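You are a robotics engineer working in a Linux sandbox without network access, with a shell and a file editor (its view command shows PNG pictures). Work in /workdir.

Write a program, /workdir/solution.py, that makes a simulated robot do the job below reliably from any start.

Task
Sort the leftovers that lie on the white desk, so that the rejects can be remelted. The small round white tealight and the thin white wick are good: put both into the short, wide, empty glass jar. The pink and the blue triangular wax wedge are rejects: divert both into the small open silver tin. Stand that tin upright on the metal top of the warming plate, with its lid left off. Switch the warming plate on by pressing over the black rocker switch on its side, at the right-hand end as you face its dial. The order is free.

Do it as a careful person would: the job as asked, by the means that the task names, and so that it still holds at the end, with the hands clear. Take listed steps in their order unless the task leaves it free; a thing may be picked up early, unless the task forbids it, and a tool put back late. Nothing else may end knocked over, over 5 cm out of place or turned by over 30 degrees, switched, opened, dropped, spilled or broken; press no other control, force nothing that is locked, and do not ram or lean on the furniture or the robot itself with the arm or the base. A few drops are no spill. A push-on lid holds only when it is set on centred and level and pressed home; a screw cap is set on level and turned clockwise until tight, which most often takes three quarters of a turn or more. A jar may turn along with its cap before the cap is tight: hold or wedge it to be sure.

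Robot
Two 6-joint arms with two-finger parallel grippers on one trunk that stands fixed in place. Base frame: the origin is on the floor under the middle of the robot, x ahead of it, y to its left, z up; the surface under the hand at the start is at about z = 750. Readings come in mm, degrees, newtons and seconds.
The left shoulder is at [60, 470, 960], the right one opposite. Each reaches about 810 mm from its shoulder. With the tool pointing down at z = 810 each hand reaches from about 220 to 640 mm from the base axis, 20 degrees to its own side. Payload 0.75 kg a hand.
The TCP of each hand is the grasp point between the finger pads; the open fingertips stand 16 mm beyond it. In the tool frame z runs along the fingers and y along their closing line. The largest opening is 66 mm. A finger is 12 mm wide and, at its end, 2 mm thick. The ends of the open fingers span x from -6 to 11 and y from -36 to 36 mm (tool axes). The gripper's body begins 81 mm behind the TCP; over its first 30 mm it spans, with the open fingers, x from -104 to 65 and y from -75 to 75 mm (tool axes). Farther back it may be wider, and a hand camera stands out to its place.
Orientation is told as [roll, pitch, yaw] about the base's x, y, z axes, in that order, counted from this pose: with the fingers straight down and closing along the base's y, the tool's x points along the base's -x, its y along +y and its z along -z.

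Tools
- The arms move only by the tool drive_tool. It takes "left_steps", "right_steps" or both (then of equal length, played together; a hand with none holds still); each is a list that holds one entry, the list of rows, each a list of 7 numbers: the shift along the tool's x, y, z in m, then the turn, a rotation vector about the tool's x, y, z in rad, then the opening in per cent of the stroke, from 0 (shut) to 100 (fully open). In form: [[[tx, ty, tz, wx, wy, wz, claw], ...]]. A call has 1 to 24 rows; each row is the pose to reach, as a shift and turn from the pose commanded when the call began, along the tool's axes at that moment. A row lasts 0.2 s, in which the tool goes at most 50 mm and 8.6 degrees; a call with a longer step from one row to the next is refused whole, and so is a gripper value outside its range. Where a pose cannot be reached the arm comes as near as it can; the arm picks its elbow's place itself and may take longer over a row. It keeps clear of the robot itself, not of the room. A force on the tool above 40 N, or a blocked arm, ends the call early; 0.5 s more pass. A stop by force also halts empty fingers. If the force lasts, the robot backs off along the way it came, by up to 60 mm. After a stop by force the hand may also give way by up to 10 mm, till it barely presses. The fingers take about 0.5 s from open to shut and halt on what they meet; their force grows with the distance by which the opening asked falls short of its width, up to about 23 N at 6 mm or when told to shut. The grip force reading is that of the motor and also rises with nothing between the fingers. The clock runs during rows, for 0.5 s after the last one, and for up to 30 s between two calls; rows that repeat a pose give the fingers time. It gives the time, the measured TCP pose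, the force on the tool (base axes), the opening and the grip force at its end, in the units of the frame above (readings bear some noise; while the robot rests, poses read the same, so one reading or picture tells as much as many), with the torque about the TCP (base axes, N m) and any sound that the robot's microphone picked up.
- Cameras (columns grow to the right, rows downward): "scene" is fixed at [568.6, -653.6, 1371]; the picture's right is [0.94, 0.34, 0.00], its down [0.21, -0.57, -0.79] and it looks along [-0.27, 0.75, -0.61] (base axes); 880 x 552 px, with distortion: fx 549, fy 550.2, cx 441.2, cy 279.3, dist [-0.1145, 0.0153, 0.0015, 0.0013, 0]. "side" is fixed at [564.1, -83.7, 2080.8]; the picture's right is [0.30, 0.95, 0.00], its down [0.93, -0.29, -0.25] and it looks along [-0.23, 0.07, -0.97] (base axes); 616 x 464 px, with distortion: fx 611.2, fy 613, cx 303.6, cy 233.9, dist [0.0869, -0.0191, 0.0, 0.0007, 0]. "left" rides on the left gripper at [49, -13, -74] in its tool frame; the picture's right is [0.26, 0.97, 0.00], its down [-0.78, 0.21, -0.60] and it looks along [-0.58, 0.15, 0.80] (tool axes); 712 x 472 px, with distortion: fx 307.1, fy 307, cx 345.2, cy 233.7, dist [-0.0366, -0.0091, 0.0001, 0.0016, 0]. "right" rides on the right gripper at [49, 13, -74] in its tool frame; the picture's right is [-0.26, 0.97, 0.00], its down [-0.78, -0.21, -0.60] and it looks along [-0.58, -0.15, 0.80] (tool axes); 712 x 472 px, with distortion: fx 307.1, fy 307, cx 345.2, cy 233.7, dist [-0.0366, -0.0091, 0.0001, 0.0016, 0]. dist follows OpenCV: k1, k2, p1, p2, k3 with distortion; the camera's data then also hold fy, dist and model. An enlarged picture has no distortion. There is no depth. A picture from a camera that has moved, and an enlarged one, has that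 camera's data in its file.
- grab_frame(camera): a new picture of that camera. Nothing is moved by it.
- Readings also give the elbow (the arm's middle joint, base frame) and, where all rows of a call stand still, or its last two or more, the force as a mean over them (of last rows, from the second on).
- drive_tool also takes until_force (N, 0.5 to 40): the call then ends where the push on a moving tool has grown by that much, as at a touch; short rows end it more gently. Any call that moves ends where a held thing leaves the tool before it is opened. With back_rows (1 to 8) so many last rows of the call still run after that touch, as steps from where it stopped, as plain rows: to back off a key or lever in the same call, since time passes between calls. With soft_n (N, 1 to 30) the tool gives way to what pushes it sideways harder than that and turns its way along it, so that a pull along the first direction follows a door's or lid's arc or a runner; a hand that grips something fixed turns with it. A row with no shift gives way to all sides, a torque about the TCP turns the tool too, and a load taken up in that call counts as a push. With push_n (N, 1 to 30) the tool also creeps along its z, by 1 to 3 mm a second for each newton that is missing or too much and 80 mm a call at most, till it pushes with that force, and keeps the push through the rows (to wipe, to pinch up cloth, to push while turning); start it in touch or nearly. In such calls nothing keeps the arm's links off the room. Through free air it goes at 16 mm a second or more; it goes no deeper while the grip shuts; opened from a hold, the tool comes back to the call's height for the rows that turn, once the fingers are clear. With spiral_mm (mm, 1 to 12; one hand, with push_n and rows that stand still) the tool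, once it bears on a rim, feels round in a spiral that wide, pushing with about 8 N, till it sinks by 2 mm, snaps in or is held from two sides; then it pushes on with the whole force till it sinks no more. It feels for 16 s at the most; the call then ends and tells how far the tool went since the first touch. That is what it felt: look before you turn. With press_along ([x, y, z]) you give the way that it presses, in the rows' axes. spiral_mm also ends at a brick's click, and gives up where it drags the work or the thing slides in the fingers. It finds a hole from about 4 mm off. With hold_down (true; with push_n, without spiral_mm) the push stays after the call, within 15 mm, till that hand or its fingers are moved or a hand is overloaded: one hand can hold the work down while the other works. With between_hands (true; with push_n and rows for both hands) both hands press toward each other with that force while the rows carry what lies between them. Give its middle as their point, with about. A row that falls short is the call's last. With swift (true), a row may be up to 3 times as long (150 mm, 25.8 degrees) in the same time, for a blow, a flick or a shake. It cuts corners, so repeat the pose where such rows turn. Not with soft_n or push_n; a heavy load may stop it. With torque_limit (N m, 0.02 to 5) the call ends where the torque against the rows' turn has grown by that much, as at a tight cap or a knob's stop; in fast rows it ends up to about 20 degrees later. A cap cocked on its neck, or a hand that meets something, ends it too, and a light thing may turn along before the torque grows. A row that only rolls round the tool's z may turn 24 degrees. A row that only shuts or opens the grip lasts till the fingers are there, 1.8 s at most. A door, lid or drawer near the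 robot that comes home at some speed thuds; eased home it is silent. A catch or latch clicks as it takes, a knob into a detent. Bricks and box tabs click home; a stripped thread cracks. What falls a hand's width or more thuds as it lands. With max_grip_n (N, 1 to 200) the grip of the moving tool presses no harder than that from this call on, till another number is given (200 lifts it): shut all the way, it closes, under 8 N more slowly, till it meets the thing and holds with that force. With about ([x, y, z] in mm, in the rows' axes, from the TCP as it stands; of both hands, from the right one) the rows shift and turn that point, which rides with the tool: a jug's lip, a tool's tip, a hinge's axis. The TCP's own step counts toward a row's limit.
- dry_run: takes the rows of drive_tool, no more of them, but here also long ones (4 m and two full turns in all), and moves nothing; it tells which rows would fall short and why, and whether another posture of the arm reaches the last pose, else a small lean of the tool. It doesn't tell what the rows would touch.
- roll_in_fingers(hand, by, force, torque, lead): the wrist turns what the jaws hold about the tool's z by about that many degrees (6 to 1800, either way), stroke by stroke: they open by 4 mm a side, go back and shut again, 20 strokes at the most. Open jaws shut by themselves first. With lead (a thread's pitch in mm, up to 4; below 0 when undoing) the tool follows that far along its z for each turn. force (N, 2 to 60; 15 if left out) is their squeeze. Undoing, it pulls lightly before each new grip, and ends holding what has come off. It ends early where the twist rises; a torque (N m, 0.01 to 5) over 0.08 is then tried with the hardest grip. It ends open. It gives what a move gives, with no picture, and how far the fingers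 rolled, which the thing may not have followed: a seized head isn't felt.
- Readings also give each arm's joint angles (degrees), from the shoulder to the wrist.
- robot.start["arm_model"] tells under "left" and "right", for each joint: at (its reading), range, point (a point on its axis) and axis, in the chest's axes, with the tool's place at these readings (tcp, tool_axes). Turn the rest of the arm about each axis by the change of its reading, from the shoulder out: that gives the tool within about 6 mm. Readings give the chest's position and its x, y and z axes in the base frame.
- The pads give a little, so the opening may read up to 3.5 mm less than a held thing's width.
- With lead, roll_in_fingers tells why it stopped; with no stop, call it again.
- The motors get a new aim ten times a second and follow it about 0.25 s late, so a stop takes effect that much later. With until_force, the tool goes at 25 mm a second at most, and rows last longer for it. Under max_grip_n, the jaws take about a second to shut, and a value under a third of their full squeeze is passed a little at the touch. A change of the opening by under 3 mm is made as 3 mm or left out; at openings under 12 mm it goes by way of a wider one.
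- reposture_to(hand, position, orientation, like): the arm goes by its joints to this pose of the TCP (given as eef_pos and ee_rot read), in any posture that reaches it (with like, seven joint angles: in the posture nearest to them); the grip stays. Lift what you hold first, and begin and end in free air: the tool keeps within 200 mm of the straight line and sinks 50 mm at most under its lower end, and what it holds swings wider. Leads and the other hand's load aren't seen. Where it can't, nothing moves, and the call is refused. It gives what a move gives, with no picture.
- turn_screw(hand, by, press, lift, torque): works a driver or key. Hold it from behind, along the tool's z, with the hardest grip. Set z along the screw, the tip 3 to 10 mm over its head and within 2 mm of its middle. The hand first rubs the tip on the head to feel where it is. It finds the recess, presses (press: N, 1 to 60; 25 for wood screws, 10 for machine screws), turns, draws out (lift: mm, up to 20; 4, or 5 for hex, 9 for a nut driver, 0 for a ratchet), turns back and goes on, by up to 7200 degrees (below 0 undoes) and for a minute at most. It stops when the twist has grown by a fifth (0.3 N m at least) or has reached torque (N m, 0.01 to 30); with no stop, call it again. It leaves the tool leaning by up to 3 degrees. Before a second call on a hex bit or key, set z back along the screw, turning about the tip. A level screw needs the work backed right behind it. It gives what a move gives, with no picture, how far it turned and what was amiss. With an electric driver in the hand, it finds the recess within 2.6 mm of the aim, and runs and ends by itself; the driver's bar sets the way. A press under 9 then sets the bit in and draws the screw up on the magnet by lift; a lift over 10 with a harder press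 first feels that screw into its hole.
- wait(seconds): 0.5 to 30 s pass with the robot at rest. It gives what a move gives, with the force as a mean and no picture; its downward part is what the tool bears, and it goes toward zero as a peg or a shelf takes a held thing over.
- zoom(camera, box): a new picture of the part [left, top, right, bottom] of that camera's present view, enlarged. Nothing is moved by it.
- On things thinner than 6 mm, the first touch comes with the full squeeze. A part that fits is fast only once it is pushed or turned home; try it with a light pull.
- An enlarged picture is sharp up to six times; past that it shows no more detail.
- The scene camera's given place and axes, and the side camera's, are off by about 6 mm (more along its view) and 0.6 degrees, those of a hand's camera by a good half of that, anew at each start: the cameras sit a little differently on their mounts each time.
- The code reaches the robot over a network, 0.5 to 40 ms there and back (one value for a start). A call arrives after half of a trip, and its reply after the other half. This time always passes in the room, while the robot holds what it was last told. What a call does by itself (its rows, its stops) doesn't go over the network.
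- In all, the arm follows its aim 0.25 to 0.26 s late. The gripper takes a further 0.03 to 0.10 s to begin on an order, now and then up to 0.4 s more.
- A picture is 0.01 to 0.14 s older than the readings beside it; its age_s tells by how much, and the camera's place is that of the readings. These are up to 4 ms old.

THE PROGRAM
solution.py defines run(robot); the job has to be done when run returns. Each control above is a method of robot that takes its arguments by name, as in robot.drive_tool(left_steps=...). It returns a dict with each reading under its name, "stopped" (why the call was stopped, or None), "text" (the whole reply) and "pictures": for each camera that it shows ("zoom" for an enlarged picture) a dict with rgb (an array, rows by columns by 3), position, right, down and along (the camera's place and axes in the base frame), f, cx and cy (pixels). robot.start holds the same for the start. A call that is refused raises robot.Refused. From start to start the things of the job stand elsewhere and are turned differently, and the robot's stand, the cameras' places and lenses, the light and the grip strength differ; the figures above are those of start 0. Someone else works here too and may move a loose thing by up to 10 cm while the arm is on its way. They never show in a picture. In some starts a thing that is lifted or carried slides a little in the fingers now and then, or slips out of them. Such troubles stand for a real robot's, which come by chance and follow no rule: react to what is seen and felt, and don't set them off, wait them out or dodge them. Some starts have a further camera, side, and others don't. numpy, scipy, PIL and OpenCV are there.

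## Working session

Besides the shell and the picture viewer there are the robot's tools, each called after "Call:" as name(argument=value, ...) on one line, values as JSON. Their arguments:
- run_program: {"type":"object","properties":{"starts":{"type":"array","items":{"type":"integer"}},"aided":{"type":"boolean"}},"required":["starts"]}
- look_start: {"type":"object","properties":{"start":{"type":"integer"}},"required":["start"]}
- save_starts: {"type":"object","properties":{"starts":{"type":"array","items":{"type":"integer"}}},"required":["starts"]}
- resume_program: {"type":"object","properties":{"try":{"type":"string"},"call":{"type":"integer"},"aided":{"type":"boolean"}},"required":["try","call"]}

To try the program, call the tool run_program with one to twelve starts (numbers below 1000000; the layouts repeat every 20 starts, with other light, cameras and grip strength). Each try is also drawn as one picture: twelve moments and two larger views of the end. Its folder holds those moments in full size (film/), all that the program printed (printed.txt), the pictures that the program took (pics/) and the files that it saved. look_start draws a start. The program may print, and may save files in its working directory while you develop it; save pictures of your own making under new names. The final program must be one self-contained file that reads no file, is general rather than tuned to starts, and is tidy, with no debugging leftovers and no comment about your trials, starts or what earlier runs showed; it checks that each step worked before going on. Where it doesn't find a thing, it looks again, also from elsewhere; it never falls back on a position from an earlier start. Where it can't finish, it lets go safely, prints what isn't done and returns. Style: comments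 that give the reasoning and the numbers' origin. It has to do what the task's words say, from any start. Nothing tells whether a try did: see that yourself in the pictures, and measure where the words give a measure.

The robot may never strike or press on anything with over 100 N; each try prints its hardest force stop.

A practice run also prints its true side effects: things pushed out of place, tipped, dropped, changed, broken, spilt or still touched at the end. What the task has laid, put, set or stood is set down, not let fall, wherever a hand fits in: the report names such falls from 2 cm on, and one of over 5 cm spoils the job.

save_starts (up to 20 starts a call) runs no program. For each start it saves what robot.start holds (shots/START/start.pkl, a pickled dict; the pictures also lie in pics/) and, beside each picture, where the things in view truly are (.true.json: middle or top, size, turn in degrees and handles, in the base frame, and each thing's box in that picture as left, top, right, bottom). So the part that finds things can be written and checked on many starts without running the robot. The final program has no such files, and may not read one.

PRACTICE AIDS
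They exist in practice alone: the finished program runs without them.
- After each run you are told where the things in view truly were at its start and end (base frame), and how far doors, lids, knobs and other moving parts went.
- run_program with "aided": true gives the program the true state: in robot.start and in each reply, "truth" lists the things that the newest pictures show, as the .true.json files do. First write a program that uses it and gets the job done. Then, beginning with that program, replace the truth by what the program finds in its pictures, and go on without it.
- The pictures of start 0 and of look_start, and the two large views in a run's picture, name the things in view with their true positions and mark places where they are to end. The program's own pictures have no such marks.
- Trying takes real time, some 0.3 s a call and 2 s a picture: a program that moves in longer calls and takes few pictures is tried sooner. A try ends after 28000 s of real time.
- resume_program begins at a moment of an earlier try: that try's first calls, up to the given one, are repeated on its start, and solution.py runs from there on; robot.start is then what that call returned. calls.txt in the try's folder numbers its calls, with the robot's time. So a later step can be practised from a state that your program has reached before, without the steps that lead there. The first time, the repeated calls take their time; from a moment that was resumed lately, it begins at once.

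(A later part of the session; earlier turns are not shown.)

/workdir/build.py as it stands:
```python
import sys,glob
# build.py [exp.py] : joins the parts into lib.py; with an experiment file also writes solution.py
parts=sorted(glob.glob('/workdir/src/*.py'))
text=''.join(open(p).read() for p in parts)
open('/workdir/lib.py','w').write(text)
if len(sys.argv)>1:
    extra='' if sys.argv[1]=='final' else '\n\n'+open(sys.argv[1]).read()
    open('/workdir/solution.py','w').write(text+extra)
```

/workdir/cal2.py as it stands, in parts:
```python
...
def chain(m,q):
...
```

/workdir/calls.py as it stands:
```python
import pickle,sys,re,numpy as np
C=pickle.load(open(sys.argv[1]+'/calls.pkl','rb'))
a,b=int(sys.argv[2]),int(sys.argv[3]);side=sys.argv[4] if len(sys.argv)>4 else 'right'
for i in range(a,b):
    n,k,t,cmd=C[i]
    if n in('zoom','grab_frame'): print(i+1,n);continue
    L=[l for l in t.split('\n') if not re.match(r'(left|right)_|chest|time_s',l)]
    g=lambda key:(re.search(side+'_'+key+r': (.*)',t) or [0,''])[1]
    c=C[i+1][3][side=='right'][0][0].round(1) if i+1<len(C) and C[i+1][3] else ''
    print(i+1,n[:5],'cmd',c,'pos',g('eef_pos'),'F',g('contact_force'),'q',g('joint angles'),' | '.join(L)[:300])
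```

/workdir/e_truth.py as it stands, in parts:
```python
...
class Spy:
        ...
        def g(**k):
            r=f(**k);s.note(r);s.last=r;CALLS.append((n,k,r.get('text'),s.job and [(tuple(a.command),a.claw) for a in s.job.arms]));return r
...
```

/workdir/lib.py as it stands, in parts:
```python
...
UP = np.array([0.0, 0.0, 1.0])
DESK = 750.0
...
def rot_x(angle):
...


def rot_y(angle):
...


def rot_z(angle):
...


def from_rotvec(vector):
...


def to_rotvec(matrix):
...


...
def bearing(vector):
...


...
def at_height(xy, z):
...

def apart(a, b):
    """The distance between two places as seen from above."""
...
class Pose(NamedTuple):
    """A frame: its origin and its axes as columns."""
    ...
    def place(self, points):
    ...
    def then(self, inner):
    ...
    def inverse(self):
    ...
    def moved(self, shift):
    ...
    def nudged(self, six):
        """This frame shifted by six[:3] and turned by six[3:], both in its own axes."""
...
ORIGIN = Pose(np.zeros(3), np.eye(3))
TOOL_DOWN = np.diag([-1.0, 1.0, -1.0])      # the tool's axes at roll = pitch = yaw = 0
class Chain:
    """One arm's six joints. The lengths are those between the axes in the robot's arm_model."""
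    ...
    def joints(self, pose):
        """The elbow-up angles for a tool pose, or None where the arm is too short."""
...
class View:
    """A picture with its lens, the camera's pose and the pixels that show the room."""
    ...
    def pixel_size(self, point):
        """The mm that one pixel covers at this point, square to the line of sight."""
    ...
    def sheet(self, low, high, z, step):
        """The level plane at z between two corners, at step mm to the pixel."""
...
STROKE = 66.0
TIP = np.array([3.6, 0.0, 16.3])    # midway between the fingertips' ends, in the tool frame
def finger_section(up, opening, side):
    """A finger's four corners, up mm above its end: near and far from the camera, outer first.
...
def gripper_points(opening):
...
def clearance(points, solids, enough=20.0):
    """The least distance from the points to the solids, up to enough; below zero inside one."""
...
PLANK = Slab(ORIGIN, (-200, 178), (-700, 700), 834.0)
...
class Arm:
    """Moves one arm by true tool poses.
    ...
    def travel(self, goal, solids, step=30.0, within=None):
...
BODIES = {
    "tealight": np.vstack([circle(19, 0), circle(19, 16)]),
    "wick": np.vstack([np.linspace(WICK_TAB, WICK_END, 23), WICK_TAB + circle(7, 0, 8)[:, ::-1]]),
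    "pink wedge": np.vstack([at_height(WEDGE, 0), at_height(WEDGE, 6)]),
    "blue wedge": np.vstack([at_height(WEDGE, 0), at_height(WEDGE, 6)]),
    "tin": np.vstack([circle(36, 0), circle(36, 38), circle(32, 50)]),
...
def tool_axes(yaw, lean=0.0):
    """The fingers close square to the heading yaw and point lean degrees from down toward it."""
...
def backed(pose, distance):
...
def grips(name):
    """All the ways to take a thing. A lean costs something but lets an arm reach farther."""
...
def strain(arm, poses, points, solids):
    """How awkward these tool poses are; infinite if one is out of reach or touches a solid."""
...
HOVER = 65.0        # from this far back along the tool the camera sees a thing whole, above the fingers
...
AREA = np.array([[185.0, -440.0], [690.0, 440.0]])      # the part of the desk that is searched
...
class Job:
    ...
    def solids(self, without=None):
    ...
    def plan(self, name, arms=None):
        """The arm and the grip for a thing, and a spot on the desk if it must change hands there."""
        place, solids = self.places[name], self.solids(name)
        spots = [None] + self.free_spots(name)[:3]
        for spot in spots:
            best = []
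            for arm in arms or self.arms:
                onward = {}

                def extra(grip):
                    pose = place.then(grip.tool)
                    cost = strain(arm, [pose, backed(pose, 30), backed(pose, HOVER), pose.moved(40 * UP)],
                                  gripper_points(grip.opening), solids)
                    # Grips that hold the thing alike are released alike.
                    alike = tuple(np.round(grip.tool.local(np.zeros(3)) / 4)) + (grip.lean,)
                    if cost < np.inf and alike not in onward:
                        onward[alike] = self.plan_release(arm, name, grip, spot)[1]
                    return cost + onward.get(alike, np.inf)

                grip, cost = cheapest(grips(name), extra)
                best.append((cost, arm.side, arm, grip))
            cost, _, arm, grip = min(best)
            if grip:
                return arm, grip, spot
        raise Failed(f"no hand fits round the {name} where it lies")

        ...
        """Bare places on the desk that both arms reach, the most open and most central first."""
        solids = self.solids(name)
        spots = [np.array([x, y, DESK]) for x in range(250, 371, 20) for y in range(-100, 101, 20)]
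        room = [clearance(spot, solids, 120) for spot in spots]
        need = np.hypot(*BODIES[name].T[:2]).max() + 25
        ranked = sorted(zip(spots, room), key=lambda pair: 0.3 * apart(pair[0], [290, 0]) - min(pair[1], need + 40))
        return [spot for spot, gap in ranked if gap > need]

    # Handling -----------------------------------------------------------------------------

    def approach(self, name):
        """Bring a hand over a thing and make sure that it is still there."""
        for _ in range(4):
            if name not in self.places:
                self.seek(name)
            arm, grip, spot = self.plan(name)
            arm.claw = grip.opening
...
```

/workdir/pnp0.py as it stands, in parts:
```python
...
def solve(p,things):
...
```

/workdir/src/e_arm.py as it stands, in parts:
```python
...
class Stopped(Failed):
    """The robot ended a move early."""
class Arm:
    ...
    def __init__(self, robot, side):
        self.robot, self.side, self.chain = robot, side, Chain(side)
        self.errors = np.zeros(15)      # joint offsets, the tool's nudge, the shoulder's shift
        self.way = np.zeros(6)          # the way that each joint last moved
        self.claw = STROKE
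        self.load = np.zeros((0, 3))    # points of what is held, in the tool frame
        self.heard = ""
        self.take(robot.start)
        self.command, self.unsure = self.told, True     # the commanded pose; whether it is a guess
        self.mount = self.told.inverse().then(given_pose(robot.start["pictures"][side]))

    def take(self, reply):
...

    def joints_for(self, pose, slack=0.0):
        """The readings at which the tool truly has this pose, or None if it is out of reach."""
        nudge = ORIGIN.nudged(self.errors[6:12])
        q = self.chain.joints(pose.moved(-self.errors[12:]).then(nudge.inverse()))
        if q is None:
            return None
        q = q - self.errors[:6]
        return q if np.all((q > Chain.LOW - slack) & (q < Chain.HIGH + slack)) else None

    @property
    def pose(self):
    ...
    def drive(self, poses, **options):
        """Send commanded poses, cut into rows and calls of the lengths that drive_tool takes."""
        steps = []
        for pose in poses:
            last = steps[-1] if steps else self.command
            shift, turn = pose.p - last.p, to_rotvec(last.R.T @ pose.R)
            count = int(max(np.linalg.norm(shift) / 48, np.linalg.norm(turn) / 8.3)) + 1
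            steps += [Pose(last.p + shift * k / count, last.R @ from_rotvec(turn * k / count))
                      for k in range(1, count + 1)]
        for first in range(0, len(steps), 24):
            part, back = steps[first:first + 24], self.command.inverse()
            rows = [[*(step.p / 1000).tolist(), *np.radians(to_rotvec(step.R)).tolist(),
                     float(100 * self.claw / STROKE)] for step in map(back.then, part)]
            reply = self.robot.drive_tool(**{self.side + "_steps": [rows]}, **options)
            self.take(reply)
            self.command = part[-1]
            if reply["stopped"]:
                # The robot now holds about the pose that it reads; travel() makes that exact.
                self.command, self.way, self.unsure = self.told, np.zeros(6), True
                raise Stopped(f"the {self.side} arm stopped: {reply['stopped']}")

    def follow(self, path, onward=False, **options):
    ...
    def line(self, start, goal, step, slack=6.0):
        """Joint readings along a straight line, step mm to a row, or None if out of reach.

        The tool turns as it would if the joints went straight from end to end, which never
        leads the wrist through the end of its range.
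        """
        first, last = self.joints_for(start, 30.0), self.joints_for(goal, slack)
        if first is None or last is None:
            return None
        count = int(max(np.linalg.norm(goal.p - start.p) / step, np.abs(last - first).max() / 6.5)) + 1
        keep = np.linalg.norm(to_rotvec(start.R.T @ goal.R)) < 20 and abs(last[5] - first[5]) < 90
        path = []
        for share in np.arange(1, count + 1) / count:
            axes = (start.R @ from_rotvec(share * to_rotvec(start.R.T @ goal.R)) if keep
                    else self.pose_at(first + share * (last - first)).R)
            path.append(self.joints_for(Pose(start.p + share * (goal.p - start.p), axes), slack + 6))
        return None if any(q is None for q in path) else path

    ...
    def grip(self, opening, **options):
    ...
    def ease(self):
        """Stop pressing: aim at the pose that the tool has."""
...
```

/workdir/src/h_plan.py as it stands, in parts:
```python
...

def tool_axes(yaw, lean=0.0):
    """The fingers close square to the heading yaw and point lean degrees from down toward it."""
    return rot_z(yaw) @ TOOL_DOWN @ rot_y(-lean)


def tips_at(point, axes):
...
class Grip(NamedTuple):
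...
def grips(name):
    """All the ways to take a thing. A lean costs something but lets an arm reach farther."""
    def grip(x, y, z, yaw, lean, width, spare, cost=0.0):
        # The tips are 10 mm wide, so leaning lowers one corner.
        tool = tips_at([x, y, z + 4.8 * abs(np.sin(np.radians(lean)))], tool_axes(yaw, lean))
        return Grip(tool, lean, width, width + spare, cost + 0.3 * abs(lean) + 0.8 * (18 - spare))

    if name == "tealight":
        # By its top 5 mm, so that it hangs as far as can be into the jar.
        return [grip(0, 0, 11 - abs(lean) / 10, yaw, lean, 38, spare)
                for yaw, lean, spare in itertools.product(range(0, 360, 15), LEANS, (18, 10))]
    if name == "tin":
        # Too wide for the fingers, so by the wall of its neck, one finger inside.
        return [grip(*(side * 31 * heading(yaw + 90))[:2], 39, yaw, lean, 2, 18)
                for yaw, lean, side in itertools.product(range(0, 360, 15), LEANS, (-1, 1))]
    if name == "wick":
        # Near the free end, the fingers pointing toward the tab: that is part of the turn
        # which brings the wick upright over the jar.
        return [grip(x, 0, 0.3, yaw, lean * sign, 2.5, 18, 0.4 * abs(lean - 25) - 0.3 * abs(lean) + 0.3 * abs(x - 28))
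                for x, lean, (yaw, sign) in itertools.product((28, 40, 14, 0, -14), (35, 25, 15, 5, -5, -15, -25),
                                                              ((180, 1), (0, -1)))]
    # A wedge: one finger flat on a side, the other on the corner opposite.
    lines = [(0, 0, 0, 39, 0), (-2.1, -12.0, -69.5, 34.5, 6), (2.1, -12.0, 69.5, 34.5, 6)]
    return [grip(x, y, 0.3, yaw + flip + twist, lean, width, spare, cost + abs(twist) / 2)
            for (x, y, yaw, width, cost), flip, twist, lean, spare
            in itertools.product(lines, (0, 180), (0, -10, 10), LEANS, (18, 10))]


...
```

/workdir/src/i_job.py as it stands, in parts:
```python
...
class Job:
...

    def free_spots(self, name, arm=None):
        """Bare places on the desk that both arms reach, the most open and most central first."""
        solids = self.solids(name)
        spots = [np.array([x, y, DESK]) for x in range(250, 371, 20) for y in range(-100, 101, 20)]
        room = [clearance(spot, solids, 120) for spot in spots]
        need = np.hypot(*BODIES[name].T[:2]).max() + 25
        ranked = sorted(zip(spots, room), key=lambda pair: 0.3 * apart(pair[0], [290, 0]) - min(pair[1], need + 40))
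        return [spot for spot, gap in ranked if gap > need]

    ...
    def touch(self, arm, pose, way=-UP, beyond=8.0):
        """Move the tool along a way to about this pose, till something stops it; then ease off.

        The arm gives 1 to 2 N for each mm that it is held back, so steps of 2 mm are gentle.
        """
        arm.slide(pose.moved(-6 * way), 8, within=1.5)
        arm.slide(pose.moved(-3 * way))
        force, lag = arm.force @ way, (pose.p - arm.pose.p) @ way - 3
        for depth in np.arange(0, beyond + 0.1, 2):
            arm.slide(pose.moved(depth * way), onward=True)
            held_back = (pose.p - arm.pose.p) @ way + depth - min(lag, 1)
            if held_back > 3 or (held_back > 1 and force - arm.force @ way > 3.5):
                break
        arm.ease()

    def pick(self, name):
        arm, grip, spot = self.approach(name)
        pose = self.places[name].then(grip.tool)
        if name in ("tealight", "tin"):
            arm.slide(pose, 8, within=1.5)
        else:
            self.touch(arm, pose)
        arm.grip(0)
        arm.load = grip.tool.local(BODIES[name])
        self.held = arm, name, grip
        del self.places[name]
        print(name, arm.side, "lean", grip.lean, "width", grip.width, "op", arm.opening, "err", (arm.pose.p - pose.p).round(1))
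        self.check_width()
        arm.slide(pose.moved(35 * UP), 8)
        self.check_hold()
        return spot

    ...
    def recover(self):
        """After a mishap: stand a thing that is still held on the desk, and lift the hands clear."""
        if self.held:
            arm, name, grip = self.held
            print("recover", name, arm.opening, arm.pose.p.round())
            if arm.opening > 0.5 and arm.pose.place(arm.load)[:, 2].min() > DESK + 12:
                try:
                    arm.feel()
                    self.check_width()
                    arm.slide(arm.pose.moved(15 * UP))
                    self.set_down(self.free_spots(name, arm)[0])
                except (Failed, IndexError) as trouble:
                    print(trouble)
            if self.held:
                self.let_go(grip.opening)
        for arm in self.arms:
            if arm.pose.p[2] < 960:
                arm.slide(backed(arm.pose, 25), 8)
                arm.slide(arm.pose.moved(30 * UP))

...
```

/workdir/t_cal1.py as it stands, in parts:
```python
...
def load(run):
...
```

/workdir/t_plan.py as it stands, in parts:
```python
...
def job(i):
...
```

```bash
cd /workdir && python3 calls.py runs/014_start2 316 338
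```

```text
317 drive cmd [ 327.6 -473.6 1032.5] pos [325.4, -474.0, 1046.0] F [-1.1, 0.0, -0.4] q [-0.6, -16.2, 0.0, 109.9, -0.3, 88.5, -0.8] left joints allow a turn about the tool's z of: [170.0, -180.0]
318 grab_frame
319 drive cmd [ 327.6 -473.6 1032.5] pos [325.4, -473.9, 1046.0] F [-1.2, -0.1, 0.4] q [-0.6, -16.2, 0.0, 109.9, -0.3, 88.5, -0.8] left joints allow a turn about the tool's z of: [170.0, -180.0]
320 drive cmd [ 531.1 -116.   858.3] pos [528.8, -120.1, 867.0] F [-17.0, -7.7, 4.7] q [19.2, 50.6, 0.0, 68.6, 69.2, 70.2, -113.5] right joints allow a turn about the tool's z of: [290.0, -60.0]
321 drive cmd [ 529.8 -116.5  841.1] pos [528.9, -120.0, 851.6] F [-17.4, -6.5, 4.9] q [19.3, 52.6, 0.0, 67.9, 69.3, 70.1, -113.7] right joints allow a turn about the tool's z of: [280.0, -60.0]
322 drive cmd [ 524.7 -118.3  833.2] pos [525.7, -120.7, 847.1] F [3.4, 0.2, 3.7] q [19.3, 52.7, 0.0, 68.6, 69.4, 70.1, -113.7] right joints allow a turn about the tool's z of: [290.0, -60.0]
323 drive cmd [ 530.3 -116.3  838.8] pos [526.6, -119.9, 848.4] F [-17.4, -7.1, 4.2] q [19.3, 52.7, 0.0, 68.3, 69.4, 70.1, -113.7] right joints allow a turn about the tool's z of: [290.0, -60.0]
324 grab_frame
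325 drive cmd [523.9 -67.7 828.5] pos [519.8, -70.7, 836.4] F [-17.4, -9.5, 6.5] q [24.5, 56.0, 0.0, 64.2, 71.6, 65.5, -112.9] right joints allow a turn about the tool's z of: [280.0, -60.0]
326 drive cmd [526.4 -72.  811.3] pos [522.4, -72.5, 818.7] F [-18.5, -7.5, 6.7] q [24.2, 58.6, 0.0, 62.7, 71.8, 65.5, -113.1] right joints allow a turn about the tool's z of: [280.0, -60.0]
327 drive cmd [518.  -70.5 804.7] pos [515.8, -72.9, 811.8] F [6.3, 1.2, 1.6] q [24.5, 58.5, 0.0, 64.2, 72.1, 65.3, -113.5] right joints allow a turn about the tool's z of: [280.0, -60.0]
328 drive cmd [532.7 -68.9 836.6] pos [523.6, -73.0, 818.4] F [-2.1, -0.2, -6.7] q [24.2, 58.6, 0.0, 62.7, 72.0, 65.3, -113.3] right joints allow a turn about the tool's z of: [280.0, -60.0]
329 drive cmd [523.5 -66.7 830.6] pos [519.8, -71.2, 816.7] F [21.0, 9.4, -10.0] q [24.5, 58.5, 0.0, 63.1, 72.0, 65.3, -113.3] right joints allow a turn about the tool's z of: [280.0, -60.0]
330 drive cmd [527.3 -61.8 850.3] pos [520.7, -67.0, 832.7] F [5.1, 2.2, -7.9] q [24.8, 57.0, 0.0, 63.1, 71.9, 65.4, -112.6] right joints allow a turn about the tool's z of: [280.0, -60.0]
331 drive cmd [526.8 -58.9 850.4] pos [520.2, -64.0, 836.8] F [4.3, 0.5, -6.0] q [25.1, 56.6, 0.0, 62.9, 71.6, 65.2, -111.9] right joints allow a turn about the tool's z of: [280.0, -60.0]
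332 drive cmd [526.5 -56.9 850.5] pos [520.1, -62.5, 840.2] F [-0.4, -1.3, -4.1] q [25.3, 56.3, 0.0, 62.9, 71.5, 65.1, -111.8] right joints allow a turn about the tool's z of: [280.0, -60.0]
333 drive cmd [526.2 -54.9 850.6] pos [519.6, -58.8, 841.5] F [11.8, 5.0, -4.4] q [25.6, 56.2, 0.0, 62.9, 72.0, 64.7, -112.4] right joints allow a turn about the tool's z of: [280.0, -60.0]
334 drive cmd [525.9 -52.9 850.7] pos [519.6, -57.4, 845.6] F [-4.1, -2.4, -2.2] q [25.8, 55.8, 0.0, 62.8, 72.0, 64.5, -112.1] right joints allow a turn about the tool's z of: [280.0, -60.0]
335 drive cmd [525.5 -50.9 850.7] pos [520.8, -54.3, 852.3] F [-14.5, -6.9, 1.0] q [26.0, 55.4, 0.0, 62.3, 71.9, 64.5, -111.7] right joints allow a turn about the tool's z of: [280.0, -60.0]
336 drive cmd [525.2 -48.9 850.8] pos [520.8, -52.7, 853.2] F [-5.2, -3.7, 1.8] q [26.2, 55.4, 0.0, 62.3, 72.2, 64.3, -111.9] right joints allow a turn about the tool's z of: [280.0, -60.0]
337 drive cmd [521.8 -78.6 823.2] pos [519.5, -80.0, 835.4] F [2.1, 2.8, 3.7] q [23.6, 55.4, 0.0, 65.9, 72.0, 66.1, -114.2] right joints allow a turn about the tool's z of: [290.0, -60.0]
338 drive cmd [ 531.  -119.6  873.7] pos [526.1, -121.1, 862.4] F [18.4, 8.8, -8.8] q [19.2, 50.7, 0.0, 69.6, 69.8, 70.1, -114.2] right joints allow a turn about the tool's z of: [290.0, -60.0]
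```

```bash
cd /workdir && python3 - <<'E'
import pickle,numpy as np,glob
from lib import *
np.set_printoptions(precision=1,suppress=True,linewidth=200)
C=pickle.load(open('runs/014_start2/calls.pkl','rb'))
n,k,t,cmd=C[88]
P=Pose(*cmd[1][0]);ch=Chain('right')
for i,r in enumerate(k['right_steps'][0]):
    p=P.then(Pose(np.array(r[:3])*1000,from_rotvec(np.degrees(r[3:6]))));print(i+1,p.p,ch.joints(p))
for i,c in enumerate(C):
    if c[2] and ('short' in c[2] or 'out of reach' in c[2]): print(i+1,[l for l in c[2].split('\n') if 'short' in l])
print(C[88][2])
E
```

```text
1 [ 355.8 -296.4  934.8] [ 30.3   6.7 106.5   0.1  74.6  -3.9]
2 [ 343.7 -292.7  932.9] [ 31.7   4.5 109.7   0.5  72.1  -7.4]
3 [ 333.3 -289.8  927.4] [ 32.9   3.2 112.5   0.8  69.8 -10.7]
4 [ 323. -287.  922.] [ 34.2   1.9 115.2   1.2  67.6 -14. ]
5 [ 312.6 -284.2  916.6] [ 35.5   0.7 117.8   1.5  65.3 -17.2]
6 [ 302.2 -281.4  911.2] [ 36.8  -0.4 120.3   1.9  63.1 -20.4]
7 [ 291.8 -278.5  905.8] [ 38.3  -1.4 122.8   2.2  60.9 -23.4]
8 [ 281.5 -275.7  900.4] [ 39.8  -2.4 125.1   2.6  58.7 -26.5]
9 [ 271.1 -272.8  895. ] [ 41.4  -3.3 127.4   2.9  56.4 -29.4]
10 [ 260.7 -270.   889.7] [ 43.   -4.1 129.6   3.3  54.2 -32.3]
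11 [ 250.3 -267.2  884.4] [ 44.8  -4.9 131.7   3.6  52.  -35. ]
12 [ 239.9 -264.3  879.1] [ 46.6  -5.5 133.8   4.   49.8 -37.8]
13 [ 229.5 -261.4  873.8] [ 48.6  -6.1 135.8   4.3  47.5 -40.3]
14 [ 219.1 -258.6  868.5] [ 50.6  -6.5 137.6   4.6  45.2 -42.8]
15 [ 216.7 -261.4  843.9] [ 50.6  -2.  138.7   4.9  41.6 -43.3]
16 [ 216.4 -261.5  828.9] [ 50.6   0.7 139.7   5.4  38.1 -43.8]
17 [ 216.4 -261.5  828.9] [ 50.6   0.7 139.7   5.4  38.1 -43.8]
89 ["right hand out of reach, approached as far as the arm can: row 16 (row 16: the arm would meet the robot's body; short by 16.0 mm and 0.0 degrees)"]
time_s: 118.5
left_eef_pos: [324.9, 466.6, 1025.8]
left_ee_rot: [-4.4, 1.3, -1.9]
left_contact_force: [-1.9, -0.7, 0.7]
left_ft_torque: [-0.01, 0.01, 0.04]
left_opening: 66.0
left_grip_force: 0.1
left_joint angles: [-2.5, -16.3, 0.0, 113.9, 4.3, 84.1, -4.9]
left_elbow: [33.0, 469.1, 1265.1]
right_eef_pos: [217.0, -262.2, 843.2]
right_ee_rot: [1.4, -3.6, 89.8]
right_contact_force: [2.3, 0.7, 7.1]
right_ft_torque: [-0.28, 0.23, 0.05]
right_opening: 20.9
right_grip_force: 0.0
right_joint angles: [50.3, -2.0, 0.0, 139.0, 5.1, 41.3, -43.3]
right_elbow: [91.1, -432.0, 1262.2]
right hand out of reach, approached as far as the arm can: row 16 (row 16: the arm would meet the robot's body; short by 16.0 mm and 0.0 degrees)
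right joints allow a turn about the tool's z of: [220.0, -130.0]
chest position: [0.0, 0.0, 959.9]
chest axes: [[1.0, 0.0, 0.0], [0.0, 1.0, 0.0], [0.0, 0.0, 1.0]]
```

```bash
cd /workdir && cat > e_dry.py <<'E'

import pickle
np.set_printoptions(precision=1,suppress=True,linewidth=200)
def run(robot):
    a=Arm(robot,'right');a.travel(Pose(np.array([330,-250,950.]),TOOL_DOWN),[PLANK])
    def test(poses,claw):
        b=a.command.inverse()
        rows=[[*(s.p/1000).tolist(),*np.radians(to_rotvec(s.R)).tolist(),claw] for s in map(b.then,poses)]
        return robot.dry_run(right_steps=[rows])['text']
    out=[]
    first=True
    for claw in (30.,100.):
      for yaw,lean in ((0,0),(90,0),(-90,0),(45,0),(0,-20),(0,20),(180,0)):
        line=[]
        for z in (767,785,800,815,830,845,860,880,900):
            t=test([Pose(np.array([x,-250.,z]),tool_axes(yaw,lean)) for x in np.arange(262,142,-5.)],claw)
            if first: print(t);first=False
            out.append((claw,yaw,lean,z,t))
    pickle.dump(out,open('dry.pkl','wb'))
E
python3 build.py e_dry.py
```

```text
(no output)
```

Call:
run_program(starts=[2], aided=true)

```text
start 2: the program ran to its end; ended at 8 s after 128 calls; force stops 0; side effects: none; picture: runs/015_start2/film.png
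truly, at the start (base frame, mm): tealight middle [476.0, -278.0, 758.0], turned 103.0 degrees; empty candle jar middle [354.0, -305.0, 794.0], turned 157.0 degrees; waxed wick middle [222.0, -224.0, 758.0], turned -91.0 degrees; wax wedge middle [282.0, 77.0, 753.0], turned -171.0 degrees; candle tin middle [213.0, 27.0, 775.0], turned 167.0 degrees; wax wedge middle [322.0, 157.0, 753.0], turned -133.0 degrees; warming plate top [487.0, 109.0, 862.0], turned -82.0 degrees; warming plate switch middle [518.0, -44.0, 806.0], turned to -0.0 degrees (shut 0.0, open 24.0); warming plate dial middle [402.0, 75.0, 795.0], turned to 0.0 degrees (shut 0.0, open 210.0); warming plate middle [491.0, 101.0, 806.0], turned -82.0 degrees; candle tin lid middle [500.0, -370.0, 755.0], turned -90.0 degrees; front box flap middle [721.0, -69.0, 974.0], turned to 181.1 degrees (shut 0.0, open 200.0); tissue middle [703.0, -351.0, 755.0], its own corners [[631.0, -342.0, 750.0], [689.0, -422.0, 752.0], [775.0, -362.0, 754.0], [716.0, -279.0, 750.0]], 85% lying open; heat gun middle [450.0, 402.0, 774.0], turned -103.0 degrees
truly, at the end (base frame, mm): tealight middle [476.0, -278.0, 758.0], turned 103.0 degrees; empty candle jar middle [354.0, -305.0, 794.0], turned 157.0 degrees; waxed wick middle [222.0, -224.0, 758.0], turned -91.0 degrees; wax wedge middle [282.0, 77.0, 753.0], turned -171.0 degrees; candle tin middle [213.0, 27.0, 775.0], turned 167.0 degrees; wax wedge middle [322.0, 157.0, 753.0], turned -133.0 degrees; warming plate top [487.0, 109.0, 862.0], turned -82.0 degrees; warming plate switch middle [518.0, -44.0, 806.0], turned to -0.0 degrees (shut 0.0, open 24.0); warming plate dial middle [402.0, 75.0, 795.0], turned to 0.0 degrees (shut 0.0, open 210.0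); warming plate middle [491.0, 101.0, 806.0], turned -82.0 degrees; candle tin lid middle [500.0, -370.0, 755.0], turned -90.0 degrees; waxy wick holder middle [630.0, -200.0, 754.0], turned -90.0 degrees; front box flap middle [721.0, -69.0, 974.0], turned to 181.1 degrees (shut 0.0, open 200.0); heat gun middle [450.0, 402.0, 774.0], turned -103.0 degrees; tissue middle [703.0, -351.0, 755.0], its own corners [[631.0, -342.0, 750.0], [689.0, -422.0, 752.0], [775.0, -362.0, 754.0], [716.0, -279.0, 750.0]], 85% lying open
truly, parts that move: warming plate switch turns from 0 (shut) to 24 (open) degrees: -0 at the start, -0 to -0 on the way, -0 at the end; warming plate dial turns from 0 (shut) to 210 (open) degrees: 0 at the start, 0 to 0 on the way, 0 at the end; front box flap turns from 0 (shut) to 200 (open) degrees: 181.1 at the start, 181.1 to 181.1 on the way, 181.1 at the end
right hand would fall short: row 13, 14, 15, 16, 17, 18, 19, 20, 21, 22, 23, 24 (row 13: the arm would meet the robot's body; short by 3.0 mm and 0.0 degrees; no clear posture reaches the last pose from here)
```

```bash
cd /workdir && python3 - <<'E'
import pickle,re,numpy as np
O=pickle.load(open('runs/015_start2/dry.pkl','rb'))
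xs=np.arange(262,142,-5.)
last=None
for claw,yaw,lean,z,t in O:
    if (claw,yaw,lean)!=last: print('\n',claw,yaw,lean,end=': ');last=(claw,yaw,lean)
    m=re.search(r'row ([\d, ]+) \(row (\d+): (.*?); short by ([\d.]+)',t)
    if m:
        r=int(m.group(2));print(f"{z}:{xs[r-1]+float(m.group(4)):.0f}{'' if 'body' in m.group(3) else '?'}",end='  ')
    else: print(z,'ok',end='  ')
print({re.search(r': ([^:;]*); short',t).group(1) for *_,t in O if 'short by' in t})
E
```

```text
 30.0 0 0: 767:205  785:204  800:196  815:193  830:190  845:187  860 ok  880 ok  900 ok  
 30.0 90 0: 767:238  785:237  800:234  815:228  830:221  845:215  860 ok  880 ok  900 ok  
 30.0 -90 0: 767:237  785:236  800:233  815:227  830:221  845:214  860 ok  880 ok  900 ok  
 30.0 45 0: 767:240  785:239  800:231  815:224  830:217  845:210  860 ok  880 ok  900 ok  
 30.0 0 -20: 767:190  785:192  800:192  815:192  830:192  845:192  860 ok  880 ok  900 ok  
 30.0 0 20: 767:275  785:260  800:220  815:202  830:193  845:185  860 ok  880 ok  900 ok  
 30.0 180 0: 767:205  785:204  800:199  815:194  830:187  845:182  860 ok  880 ok  900 ok  
 100.0 0 0: 767:205  785:204  800:196  815:193  830:190  845:187  860 ok  880 ok  900 ok  
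 100.0 90 0: 767:238  785:237  800:234  815:228  830:221  845:215  860 ok  880 ok  900 ok  
 100.0 -90 0: 767:237  785:236  800:233  815:227  830:221  845:214  860 ok  880 ok  900 ok  
 100.0 45 0: 767:240  785:239  800:231  815:224  830:217  845:210  860 ok  880 ok  900 ok  
 100.0 0 -20: 767:190  785:192  800:192  815:192  830:192  845:192  860 ok  880 ok  900 ok  
 100.0 0 20: 767:275  785:260  800:220  815:202  830:193  845:185  860 ok  880 ok  900 ok  
 100.0 180 0: 767:205  785:204  800:199  815:194  830:187  845:182  860 ok  880 ok  900 ok  {"the arm would meet the robot's body"}
```

```bash
cd /workdir && cat t_plan.py && python3 - <<'E'
import pickle,re,numpy as np
from lib import *
O=pickle.load(open('runs/015_start2/dry.pkl','rb'))
xs=np.arange(262,142,-5.)
last=None
G=gripper_points(STROKE)
for claw,yaw,lean,z,t in O[:63]:
    if (claw,yaw,lean)!=last: print('\n',claw,yaw,lean,end=': ');last=(claw,yaw,lean)
    m=re.search(r'row ([\d, ]+) \(row (\d+): (.*?); short by ([\d.]+)',t)
    if m:
        r=int(m.group(2));x=xs[r-1]+float(m.group(4))
        print(f"{z}:{clearance(Pose(np.array([x,-250,z]),tool_axes(yaw,lean)).place(G),[PLANK]):.0f}",end='  ')
E
```

```text
from lib import *
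import pickle,json,time
np.set_printoptions(precision=0,suppress=True,linewidth=200)
NAMES={'tealight':'tealight','empty candle jar':'jar','waxed wick':'wick','candle tin':'tin','candle tin lid':'lid'}
class Rb: pass
def job(i):
    r=Rb();r.start=pickle.load(open(f'shots/{i}/start.pkl','rb'));j=Job(r);W={}
    for c in('scene','side','left','right'):
        for t in json.load(open(f'shots/{i}/pics/000_{c}.true.json'))['things']:
            if 'top' in t and t['name']=='warming plate': j.plate=plate_frame([*t['top'][:2],t['yaw']])
            if t['name'] in NAMES: j.places[NAMES[t['name']]]=Pose(at_height(t['centre'],DESK),rot_z(t['yaw']*(t['name']=='waxed wick')))
            if t['name']=='wax wedge' and t['centre'][1]<550: W[t['centre'][1]]=Pose(at_height(t['centre'],DESK),rot_z(t['yaw']))
    for n,k in zip(('pink wedge','blue wedge'),sorted(W)): j.places[n]=W[k]
    return j
if __name__=='__main__':
  for i in range(20):
    j=job(i);o=f'{i:2d}';t=time.time()
    for n in ('tealight','wick','pink wedge','blue wedge','tin'):
        try:
            a,g,sp=j.plan(n);r,c=j.plan_release(a,n,g,sp);lean=np.degrees(np.arccos(-r.tool.R[2,2]))
            low=r.tool.moved(j.target(n)).place(g.tool.local(BODIES[n]))[:,2].min()
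            o+=f' | {n[:4]} {a.side[0]} {g.lean:3d}/{lean:2.0f} w{g.width:.0f}+{g.opening-g.width:.0f} z{low:.0f}'+(' RELAY' if sp is not None else '')
        except (Failed,KeyError) as e: o+=f' | {n} FAIL {e}'
        if n!='tin': j.places.pop(n,None);j.done.add(n)
    print(o,'%.0fs'%(time.time()-t))

 30.0 0 0: 767:-7  785:3  800:-1  815:-0  830:-0  845:0  
 30.0 90 0: 767:0  785:0  800:2  815:1  830:0  845:1  
 30.0 -90 0: 767:-1  785:-1  800:1  815:1  830:0  845:0  
 30.0 45 0: 767:-7  785:3  800:1  815:1  830:0  845:1  
 30.0 0 -20: 767:-2  785:0  800:0  815:0  830:0  845:0  
 30.0 0 20: 767:1  785:-2  800:-1  815:-1  830:-1  845:1  
 30.0 180 0: 767:-1  785:2  800:3  815:3  830:2  845:1  
```

```bash
cd /workdir && python3 - <<'E'
import re
def sub(f,a,b,n=1):
    s=open(f).read();assert a in s,(f,a);open(f,'w').write(s.replace(a,b) if n==0 else s.replace(a,b,n))
f='src/e_arm.py'
sub(f,'''    def joints_for(self, pose, slack=0.0):
        """The readings at which the tool truly has this pose, or None if it is out of reach."""
        nudge = ORIGIN.nudged(self.errors[6:12])
        q = self.chain.joints(pose.moved(-self.errors[12:]).then(nudge.inverse()))
        if q is None:
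            return None
        q = q - self.errors[:6]
        return q if np.all((q > Chain.LOW - slack) & (q < Chain.HIGH + slack)) else None
''','''    def solve(self, pose):
        """The readings at which the tool truly has this pose, or None if the arm is too short."""
        nudge = ORIGIN.nudged(self.errors[6:12])
        q = self.chain.joints(pose.moved(-self.errors[12:]).then(nudge.inverse()))
        return None if q is None else q - self.errors[:6]

    def joints_for(self, pose, slack=0.0):
        """The same, but None also for a pose that strains a joint or is too near the plank."""
        q = self.solve(pose)
        if q is None or np.any((q < Chain.LOW - slack) | (q > Chain.HIGH + slack)):
            return None
        # The robot guards its plank as if the fingers were fully open, and goes by the command.
        near = pose.p[0] < 330 and pose.p[2] < 950
        if near and clearance(self.chain.pose(q).place(gripper_points(STROKE)), [PLANK]) < self.guard - slack / 2:
            return None
        return q
''')
sub(f,"first, last = self.joints_for(start, 30.0), self.joints_for(goal, slack)","first, last = self.solve(start), self.joints_for(goal, slack)")
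sub(f,'''        self.heard = ""
        self.take(robot.start)''','''        self.guard = 8.0                # commands lie up to this far from the readings
        self.heard = ""
        self.take(robot.start)''')
sub(f,'''            if reply["stopped"]:
                # The robot now holds about the pose that it reads; travel() makes that exact.
                self.command, self.way, self.unsure = self.told, np.zeros(6), True
                raise Stopped(f"the {self.side} arm stopped: {reply['stopped']}")
''','''            short = "out of reach" in reply["text"]
            if reply["stopped"] or short:
                # The robot now holds about the pose that it reads; travel() makes that exact.
                self.command, self.way, self.unsure = self.told, np.zeros(6), True
                self.guard += 3 * ("body" in reply["text"])
                raise Stopped(f"the {self.side} arm stopped: {reply['stopped'] or 'out of reach'}")
''')
f='src/h_plan.py'
sub(f,'''def tool_axes(yaw, lean=0.0):
    """The fingers close square to the heading yaw and point lean degrees from down toward it."""
    return rot_z(yaw) @ TOOL_DOWN @ rot_y(-lean)
''','''def tool_axes(yaw, lean=0.0, tilt=0.0):
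    """The fingers close square to the heading yaw and point lean degrees from down toward it.

    A tilt about that heading makes one finger lower than the other.
    """
    return rot_z(yaw) @ rot_x(tilt) @ TOOL_DOWN @ rot_y(-lean)
''')
sub(f,'''    def grip(x, y, z, yaw, lean, width, spare, cost=0.0):
        # The tips are 10 mm wide, so leaning lowers one corner.
        tool = tips_at([x, y, z + 4.8 * abs(np.sin(np.radians(lean)))], tool_axes(yaw, lean))
        return Grip(tool, lean, width, width + spare, cost + 0.3 * abs(lean) + 0.8 * (18 - spare))
''','''    def grip(x, y, z, yaw, lean, width, spare, cost=0.0, tilt=0.0):
        # Leaning or tilting lowers one corner of the tips; that corner is kept at z.
        axes = tool_axes(yaw, lean, tilt)
        drop = ((TIP - finger_section(0, width + spare, 1)) @ axes[2], (TIP - finger_section(0, width + spare, -1)) @ axes[2])
        cost += 0.3 * abs(lean) + 0.8 * abs(tilt) + 0.8 * (18 - spare)
        return Grip(tips_at([x, y, z + np.max(drop)], axes), lean, width, width + spare, cost)
''')
sub(f,'''        return [grip(x, 0, 0.3, yaw, lean * sign, 2.5, 18, 0.4 * abs(lean - 25) - 0.3 * abs(lean) + 0.3 * abs(x - 28))
                for x, lean, (yaw, sign) in itertools.product((28, 40, 14, 0, -14), (35, 25, 15, 5, -5, -15, -25),
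                                                              ((180, 1), (0, -1)))]
''','''        # Close beside the plank the hand has to tilt away from it.
        return [grip(x, 0, 0.3, yaw, lean * sign, 2.5, 12 if tilt else 18,
                     0.4 * abs(lean - 25) - 0.3 * abs(lean) + 0.3 * abs(x - (14 if tilt else 28)), tilt)
                for x, lean, (yaw, sign), tilt in itertools.product(
                    (28, 40, 14, 0, -14), (35, 25, 15, 5, -5, -15, -25), ((180, 1), (0, -1)),
                    (0, 12, -12, 20, -20, 28, -28))]
''')
f='src/i_job.py'
sub(f,'''        """Move the tool along a way to about this pose, till something stops it; then ease off.
''','''        """Move the tool along a way to about this pose, till something stops it.
''')
sub(f,'''                break
        arm.ease()
''','''                break
''')
sub(f,'''            self.touch(arm, pose)
        arm.grip(0)
''','''            self.touch(arm, pose)
            # Tilted fingers would leave the desk as they shut, so these keep pressing on it.
            if abs(pose.R[2, 1]) < 0.1:
                arm.ease()
        arm.grip(0)
''')
sub(f,'''        self.touch(arm, pose)
        place =''','''        self.touch(arm, pose)
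        arm.ease()
        place =''')
sub(f,"def free_spots(self, name, arm=None):","def free_spots(self, name):")
sub(f,"self.free_spots(name, arm)[0]","self.free_spots(name)[0]")
sub('t_plan.py',"{g.lean:3d}/{lean:2.0f} w","{g.lean:3d}/{lean:2.0f}{' T%d'%np.degrees(np.arcsin(g.tool.R[2,1])) if abs(g.tool.R[2,1])>.1 else ''} w")
E
python3 build.py e_truth.py && python3 t_plan.py
```

```text
 0 | teal r   0/ 0 w38+18 z804 | wick r  15/40 w2+18 z776 | pink l   0/ 0 w34+18 z794 | blue l  10/10 w34+18 z794 | tin l   0/ 0 w2+18 z862 12s
 1 | teal r  28/10 w38+18 z799 | wick r  25/45 w2+18 z777 | pink l   0/ 0 w39+18 z796 | blue l   0/ 0 w39+18 z796 | tin l   0/ 0 w2+18 z862 10s
 2 | teal r   0/ 0 w38+18 z804 | wick r  -5/21 T20 w2+12 z838 RELAY | pink l   0/ 0 w39+18 z796 | blue l -10/10 w39+18 z796 | tin l   0/ 0 w2+18 z862 5s
 3 | teal r   0/ 0 w38+18 z804 | wick r -15/55 w2+18 z776 | pink l  10/10 w39+18 z795 | blue l  10/10 w39+18 z795 | tin l   0/ 0 w2+18 z862 7s
 4 | teal r   0/ 0 w38+18 z804 | wick FAIL no hand fits round the wick where it lies | pink l   0/ 0 w39+18 z796 | blue l   0/ 0 w34+18 z796 | tin l   0/ 0 w2+18 z862 6s
 5 | teal r   0/ 0 w38+18 z804 | wick r   5/45 w2+18 z792 | pink l   0/ 0 w39+18 z796 | blue l   0/ 0 w39+18 z796 | tin l   0/ 0 w2+18 z862 8s
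 6 | teal r   0/ 0 w38+18 z804 | wick r  25/45 w2+18 z777 | pink r   0/ 0 w39+18 z796 | blue l  20/20 w34+18 z796 | tin l  20/20 w2+18 z862 11s
 7 | teal r   0/ 0 w38+18 z804 | wick r  25/45 w2+18 z777 | pink l   0/ 0 w39+18 z796 | blue l   0/ 0 w39+18 z796 | tin l   0/ 0 w2+18 z862 5s
 8 | teal r  10/10 w38+18 z804 | wick r  15/35 w2+18 z776 | pink l  10/10 w34+18 z794 | blue l -10/10 w39+18 z796 | tin l  20/20 w2+18 z862 5s
 9 | teal r   0/ 0 w38+18 z804 | wick r  15/35 T-12 w2+12 z776 | pink r   0/ 0 w39+18 z796 | blue l   0/ 0 w39+18 z796 | tin l   0/ 0 w2+18 z862 6s
10 | teal r   0/ 0 w38+18 z804 | wick r  25/45 w2+18 z777 | pink l   0/ 0 w39+18 z796 | blue l   0/ 0 w39+18 z796 | tin l   0/ 0 w2+18 z862 9s
11 | teal r  28/20 w38+18 z804 | wick r   5/55 w2+18 z784 | pink l  10/10 w39+18 z795 | blue l   0/ 0 w39+18 z796 | tin l   0/ 0 w2+18 z862 9s
12 | teal r  10/10 w38+18 z804 | wick r  25/45 w2+18 z777 | pink l  10/10 w39+18 z795 | blue l  10/10 w39+18 z795 | tin l  28/28 w2+18 z862 6s
13 | teal r  10/10 w38+18 z804 | wick r  25/45 w2+18 z777 | pink r  20/20 w39+18 z796 | blue l   0/ 0 w39+18 z796 | tin l   0/ 0 w2+18 z862 12s
14 | teal r  10/10 w38+18 z804 | wick l  25/45 w2+18 z777 | pink l  10/10 w39+18 z795 | blue l  20/10 w39+18 z791 | tin l   0/ 0 w2+18 z862 9s
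15 | teal r  10/10 w38+18 z804 | wick r  15/40 w2+18 z776 | pink l  10/10 w34+18 z796 | blue l   0/ 0 w39+18 z796 | tin l   0/ 0 w2+18 z862 10s
16 | teal r  20/10 w38+18 z801 | wick l  25/45 w2+18 z777 | pink l   0/ 0 w34+18 z796 | blue l   0/ 0 w39+18 z796 | tin l   0/ 0 w2+18 z862 5s
17 | teal r   0/ 0 w38+18 z804 | wick r  25/45 w2+18 z777 | pink r  10/10 w34+18 z794 | blue l  10/10 w39+18 z795 | tin l  28/28 w2+18 z862 7s
18 | teal r   0/ 0 w38+18 z804 | wick r  25/37 T20 w2+12 z776 | pink l  20/20 w34+18 z790 | blue l  10/10 w34+18 z796 | tin l   0/ 0 w2+18 z862 6s
19 | teal r   0/ 0 w38+18 z804 | wick r  25/45 w2+18 z777 | pink r -20/ 0 w34+18 z785 | blue l   0/ 0 w39+18 z796 | tin l  20/20 w2+18 z862 6s
```

```bash
cd /workdir && python3 - <<'E'
from t_plan import *
for i in (2,4,9,18,5):
    j=job(i);print(i,{n:(p.p[:2],round(bearing(p.R[:,0]))) for n,p in j.places.items() if n in('wick','jar','tin','pink wedge')})
    place=j.places['wick'];arm=j.arms[1];S=j.solids('wick')
    rows=[]
    for g in grips('wick'):
        pose=place.then(g.tool)
        if arm.joints_for(pose) is None: continue
        c=strain(arm,[pose,backed(pose,30),backed(pose,HOVER),pose.moved(40*UP)],gripper_points(g.opening),S)
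        rows.append((c,g.cost,round(g.tool.place(TIP)[0]),g.lean,round(np.degrees(np.arcsin(g.tool.R[2,1]))),round(bearing(g.tool.R[:,1])),round(clearance(pose.place(gripper_points(g.opening)),S))))
    rows.sort(key=lambda r:r[0]+r[1]);print(len(rows),sum(np.isfinite(r[0]) for r in rows),[tuple(np.round(r).tolist()) for r in rows[:6]])
E
```

```text
2 {'jar': (array([ 354., -305.]), 0), 'wick': (array([ 222., -224.]), -91), 'tin': (array([213.,  27.]), 0), 'pink wedge': (array([282.,  77.]), -171)}
77 29 [(2.0, 33.0, 14.0, -5.0, 20.0, -90.0, 14.0), (2.0, 37.0, 0.0, -5.0, 20.0, -90.0, 20.0), (3.0, 37.0, -14.0, 5.0, 20.0, -90.0, 20.0), (2.0, 41.0, -14.0, -5.0, 20.0, -90.0, 20.0), (10.0, 33.0, 0.0, 5.0, 20.0, -90.0, 9.0), (3.0, 41.0, -14.0, 5.0, -20.0, 90.0, 19.0)]
4 {'jar': (array([ 308., -186.]), 0), 'wick': (array([ 227., -106.]), -100), 'tin': (array([348., 121.]), 0), 'pink wedge': (array([303.,  -2.]), 157)}
87 16 [(5.0, 43.0, -14.0, 25.0, -12.0, 90.0, 13.0), (3.0, 45.0, 0.0, 25.0, -20.0, 90.0, 20.0), (4.0, 45.0, -14.0, 15.0, -20.0, 90.0, 17.0), (1.0, 49.0, -14.0, -25.0, 20.0, -90.0, 19.0), (9.0, 43.0, -14.0, -25.0, 12.0, -90.0, 8.0), (4.0, 49.0, -14.0, 25.0, -20.0, 90.0, 20.0)]
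9 {'jar': (array([ 355., -305.]), 0), 'wick': (array([234., -85.]), 87), 'tin': (array([239.,  56.]), 0), 'pink wedge': (array([316., -33.]), 126)}
168 142 [(1.0, 18.0, 14.0, -15.0, 12.0, 90.0, 15.0), (3.0, 18.0, 14.0, 15.0, -12.0, -90.0, 15.0), (1.0, 23.0, 28.0, -15.0, 12.0, 90.0, 16.0), (1.0, 23.0, 0.0, -15.0, 12.0, 90.0, 15.0), (1.0, 22.0, 14.0, -5.0, 12.0, 90.0, 20.0), (7.0, 19.0, 0.0, 25.0, -12.0, -90.0, 12.0)]
18 {'jar': (array([ 338., -296.]), 0), 'wick': (array([ 227., -116.]), -82), 'tin': (array([341.,  88.]), 0), 'pink wedge': (array([218.,  28.]), -59)}
132 88 [(4.0, 21.0, 14.0, 25.0, 20.0, -90.0, 20.0), (7.0, 19.0, 28.0, 25.0, 12.0, -90.0, 12.0), (3.0, 25.0, 14.0, 15.0, 20.0, -90.0, 20.0), (4.0, 25.0, 0.0, 25.0, 20.0, -90.0, 20.0), (3.0, 26.0, 40.0, 15.0, 12.0, -90.0, 20.0), (2.0, 29.0, 14.0, 5.0, 20.0, -90.0, 20.0)]
5 {'jar': (array([ 288., -158.]), 0), 'wick': (array([436., -91.]), -18), 'tin': (array([271., 120.]), 0), 'pink wedge': (array([338., -11.]), -96)}
296 212 [(2.0, 8.0, 28.0, -5.0, 0.0, 90.0, 19.0), (3.0, 8.0, 28.0, 5.0, 0.0, -90.0, 20.0), (8.0, 4.0, 28.0, 15.0, 0.0, -90.0, 20.0), (2.0, 12.0, 28.0, 5.0, 0.0, 90.0, 17.0), (1.0, 12.0, 14.0, -5.0, 0.0, 90.0, 17.0), (5.0, 8.0, 14.0, -15.0, 0.0, 90.0, 19.0)]
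```

```bash
cd /workdir && python3 - <<'E'
def sub(f,a,b,n=1):
    s=open(f).read();assert a in s,(f,a);open(f,'w').write(s.replace(a,b) if n==0 else s.replace(a,b,n))
f='src/i_job.py'
s=open(f).read()
a=s.index('    def free_spots');b=s.index('    # Handling')
s=s[:a]+'''    def free_spots(self, name):
        """A few bare places on the desk, the most open and those that both arms reach first."""
        solids, need = self.solids(name), np.hypot(*BODIES[name].T[:2]).max() + 15
        spots = [np.array([x, y, DESK]) for x in range(250, 471, 20) for y in range(-260, 261, 20)]
        room = [clearance(spot, solids, need + 45) for spot in spots]
        chosen = []
        for spot, gap in sorted(zip(spots, room), key=lambda pair: 0.2 * apart(pair[0], [300, 0]) - pair[1]):
            if gap > need and len(chosen) < 4 and all(apart(spot, other) > 70 for other in chosen):
                chosen.append(spot)
        return chosen

'''+s[b:]
s=s.replace("self.free_spots(name)[:3]","self.free_spots(name)")
open(f,'w').write(s)
E
python3 build.py e_truth.py
cat > data.py <<'E'
import pickle,glob,cv2,numpy as np
from lib import *
np.set_printoptions(precision=1,suppress=True,linewidth=200)
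def load(run):
    L=pickle.load(open(f'runs/{run}/log.pkl','rb'))
    for d in L:
        v=View.__new__(View);v.__dict__.update(d['view']);v.pose=Pose(*v.pose)
        v.rgb=cv2.imdecode(v.rgb,1).astype(np.float32);v.free=cv2.imdecode(v.free,0);v.grey=v.rgb.mean(axis=2);d['view']=v;d['plate']=Pose(*d['plate'])
    return L
def save(f,ims,cols,size=None):
    ims=[np.clip(i,0,255).astype(np.uint8) for i in ims]
    ims=[np.dstack([i]*3) if i.ndim==2 else i for i in ims]
    size=size or ims[0].shape[1::-1]
    ims=[cv2.resize(i,size,interpolation=cv2.INTER_AREA) for i in ims]
    while len(ims)%cols: ims.append(np.zeros_like(ims[0]))
    cv2.imwrite(f,np.vstack([np.hstack(ims[i:i+cols]) for i in range(0,len(ims),cols)])[:,:,::-1])
def truth(d,n):
    t=d['T'][n];return Pose(at_height(t['centre'],DESK),rot_z(t['yaw']))
E
python3 - <<'E'
from data import *
L=load('013_start1')
V=[d['view'] for d in L if d['tag']=='survey']
ims=[]
for v in V:
    s=v.sheet(AREA[0],AREA[1],755,1.0);ims.append((s.rgb*s.seen[...,None])[::-1,::-1])
print(len(V),[round(v.pixel_size(np.array([400,0,750.])),2) for v in V])
save('/tmp/a.png',ims,3,(586,336))
E
```

```text
14 [1.21, 1.05, 0.95, 1.13, 1.14, 1.15, 1.31, 1.05, 1.05, 1.33, 1.31, 1.01, 0.6, 1.2]
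```

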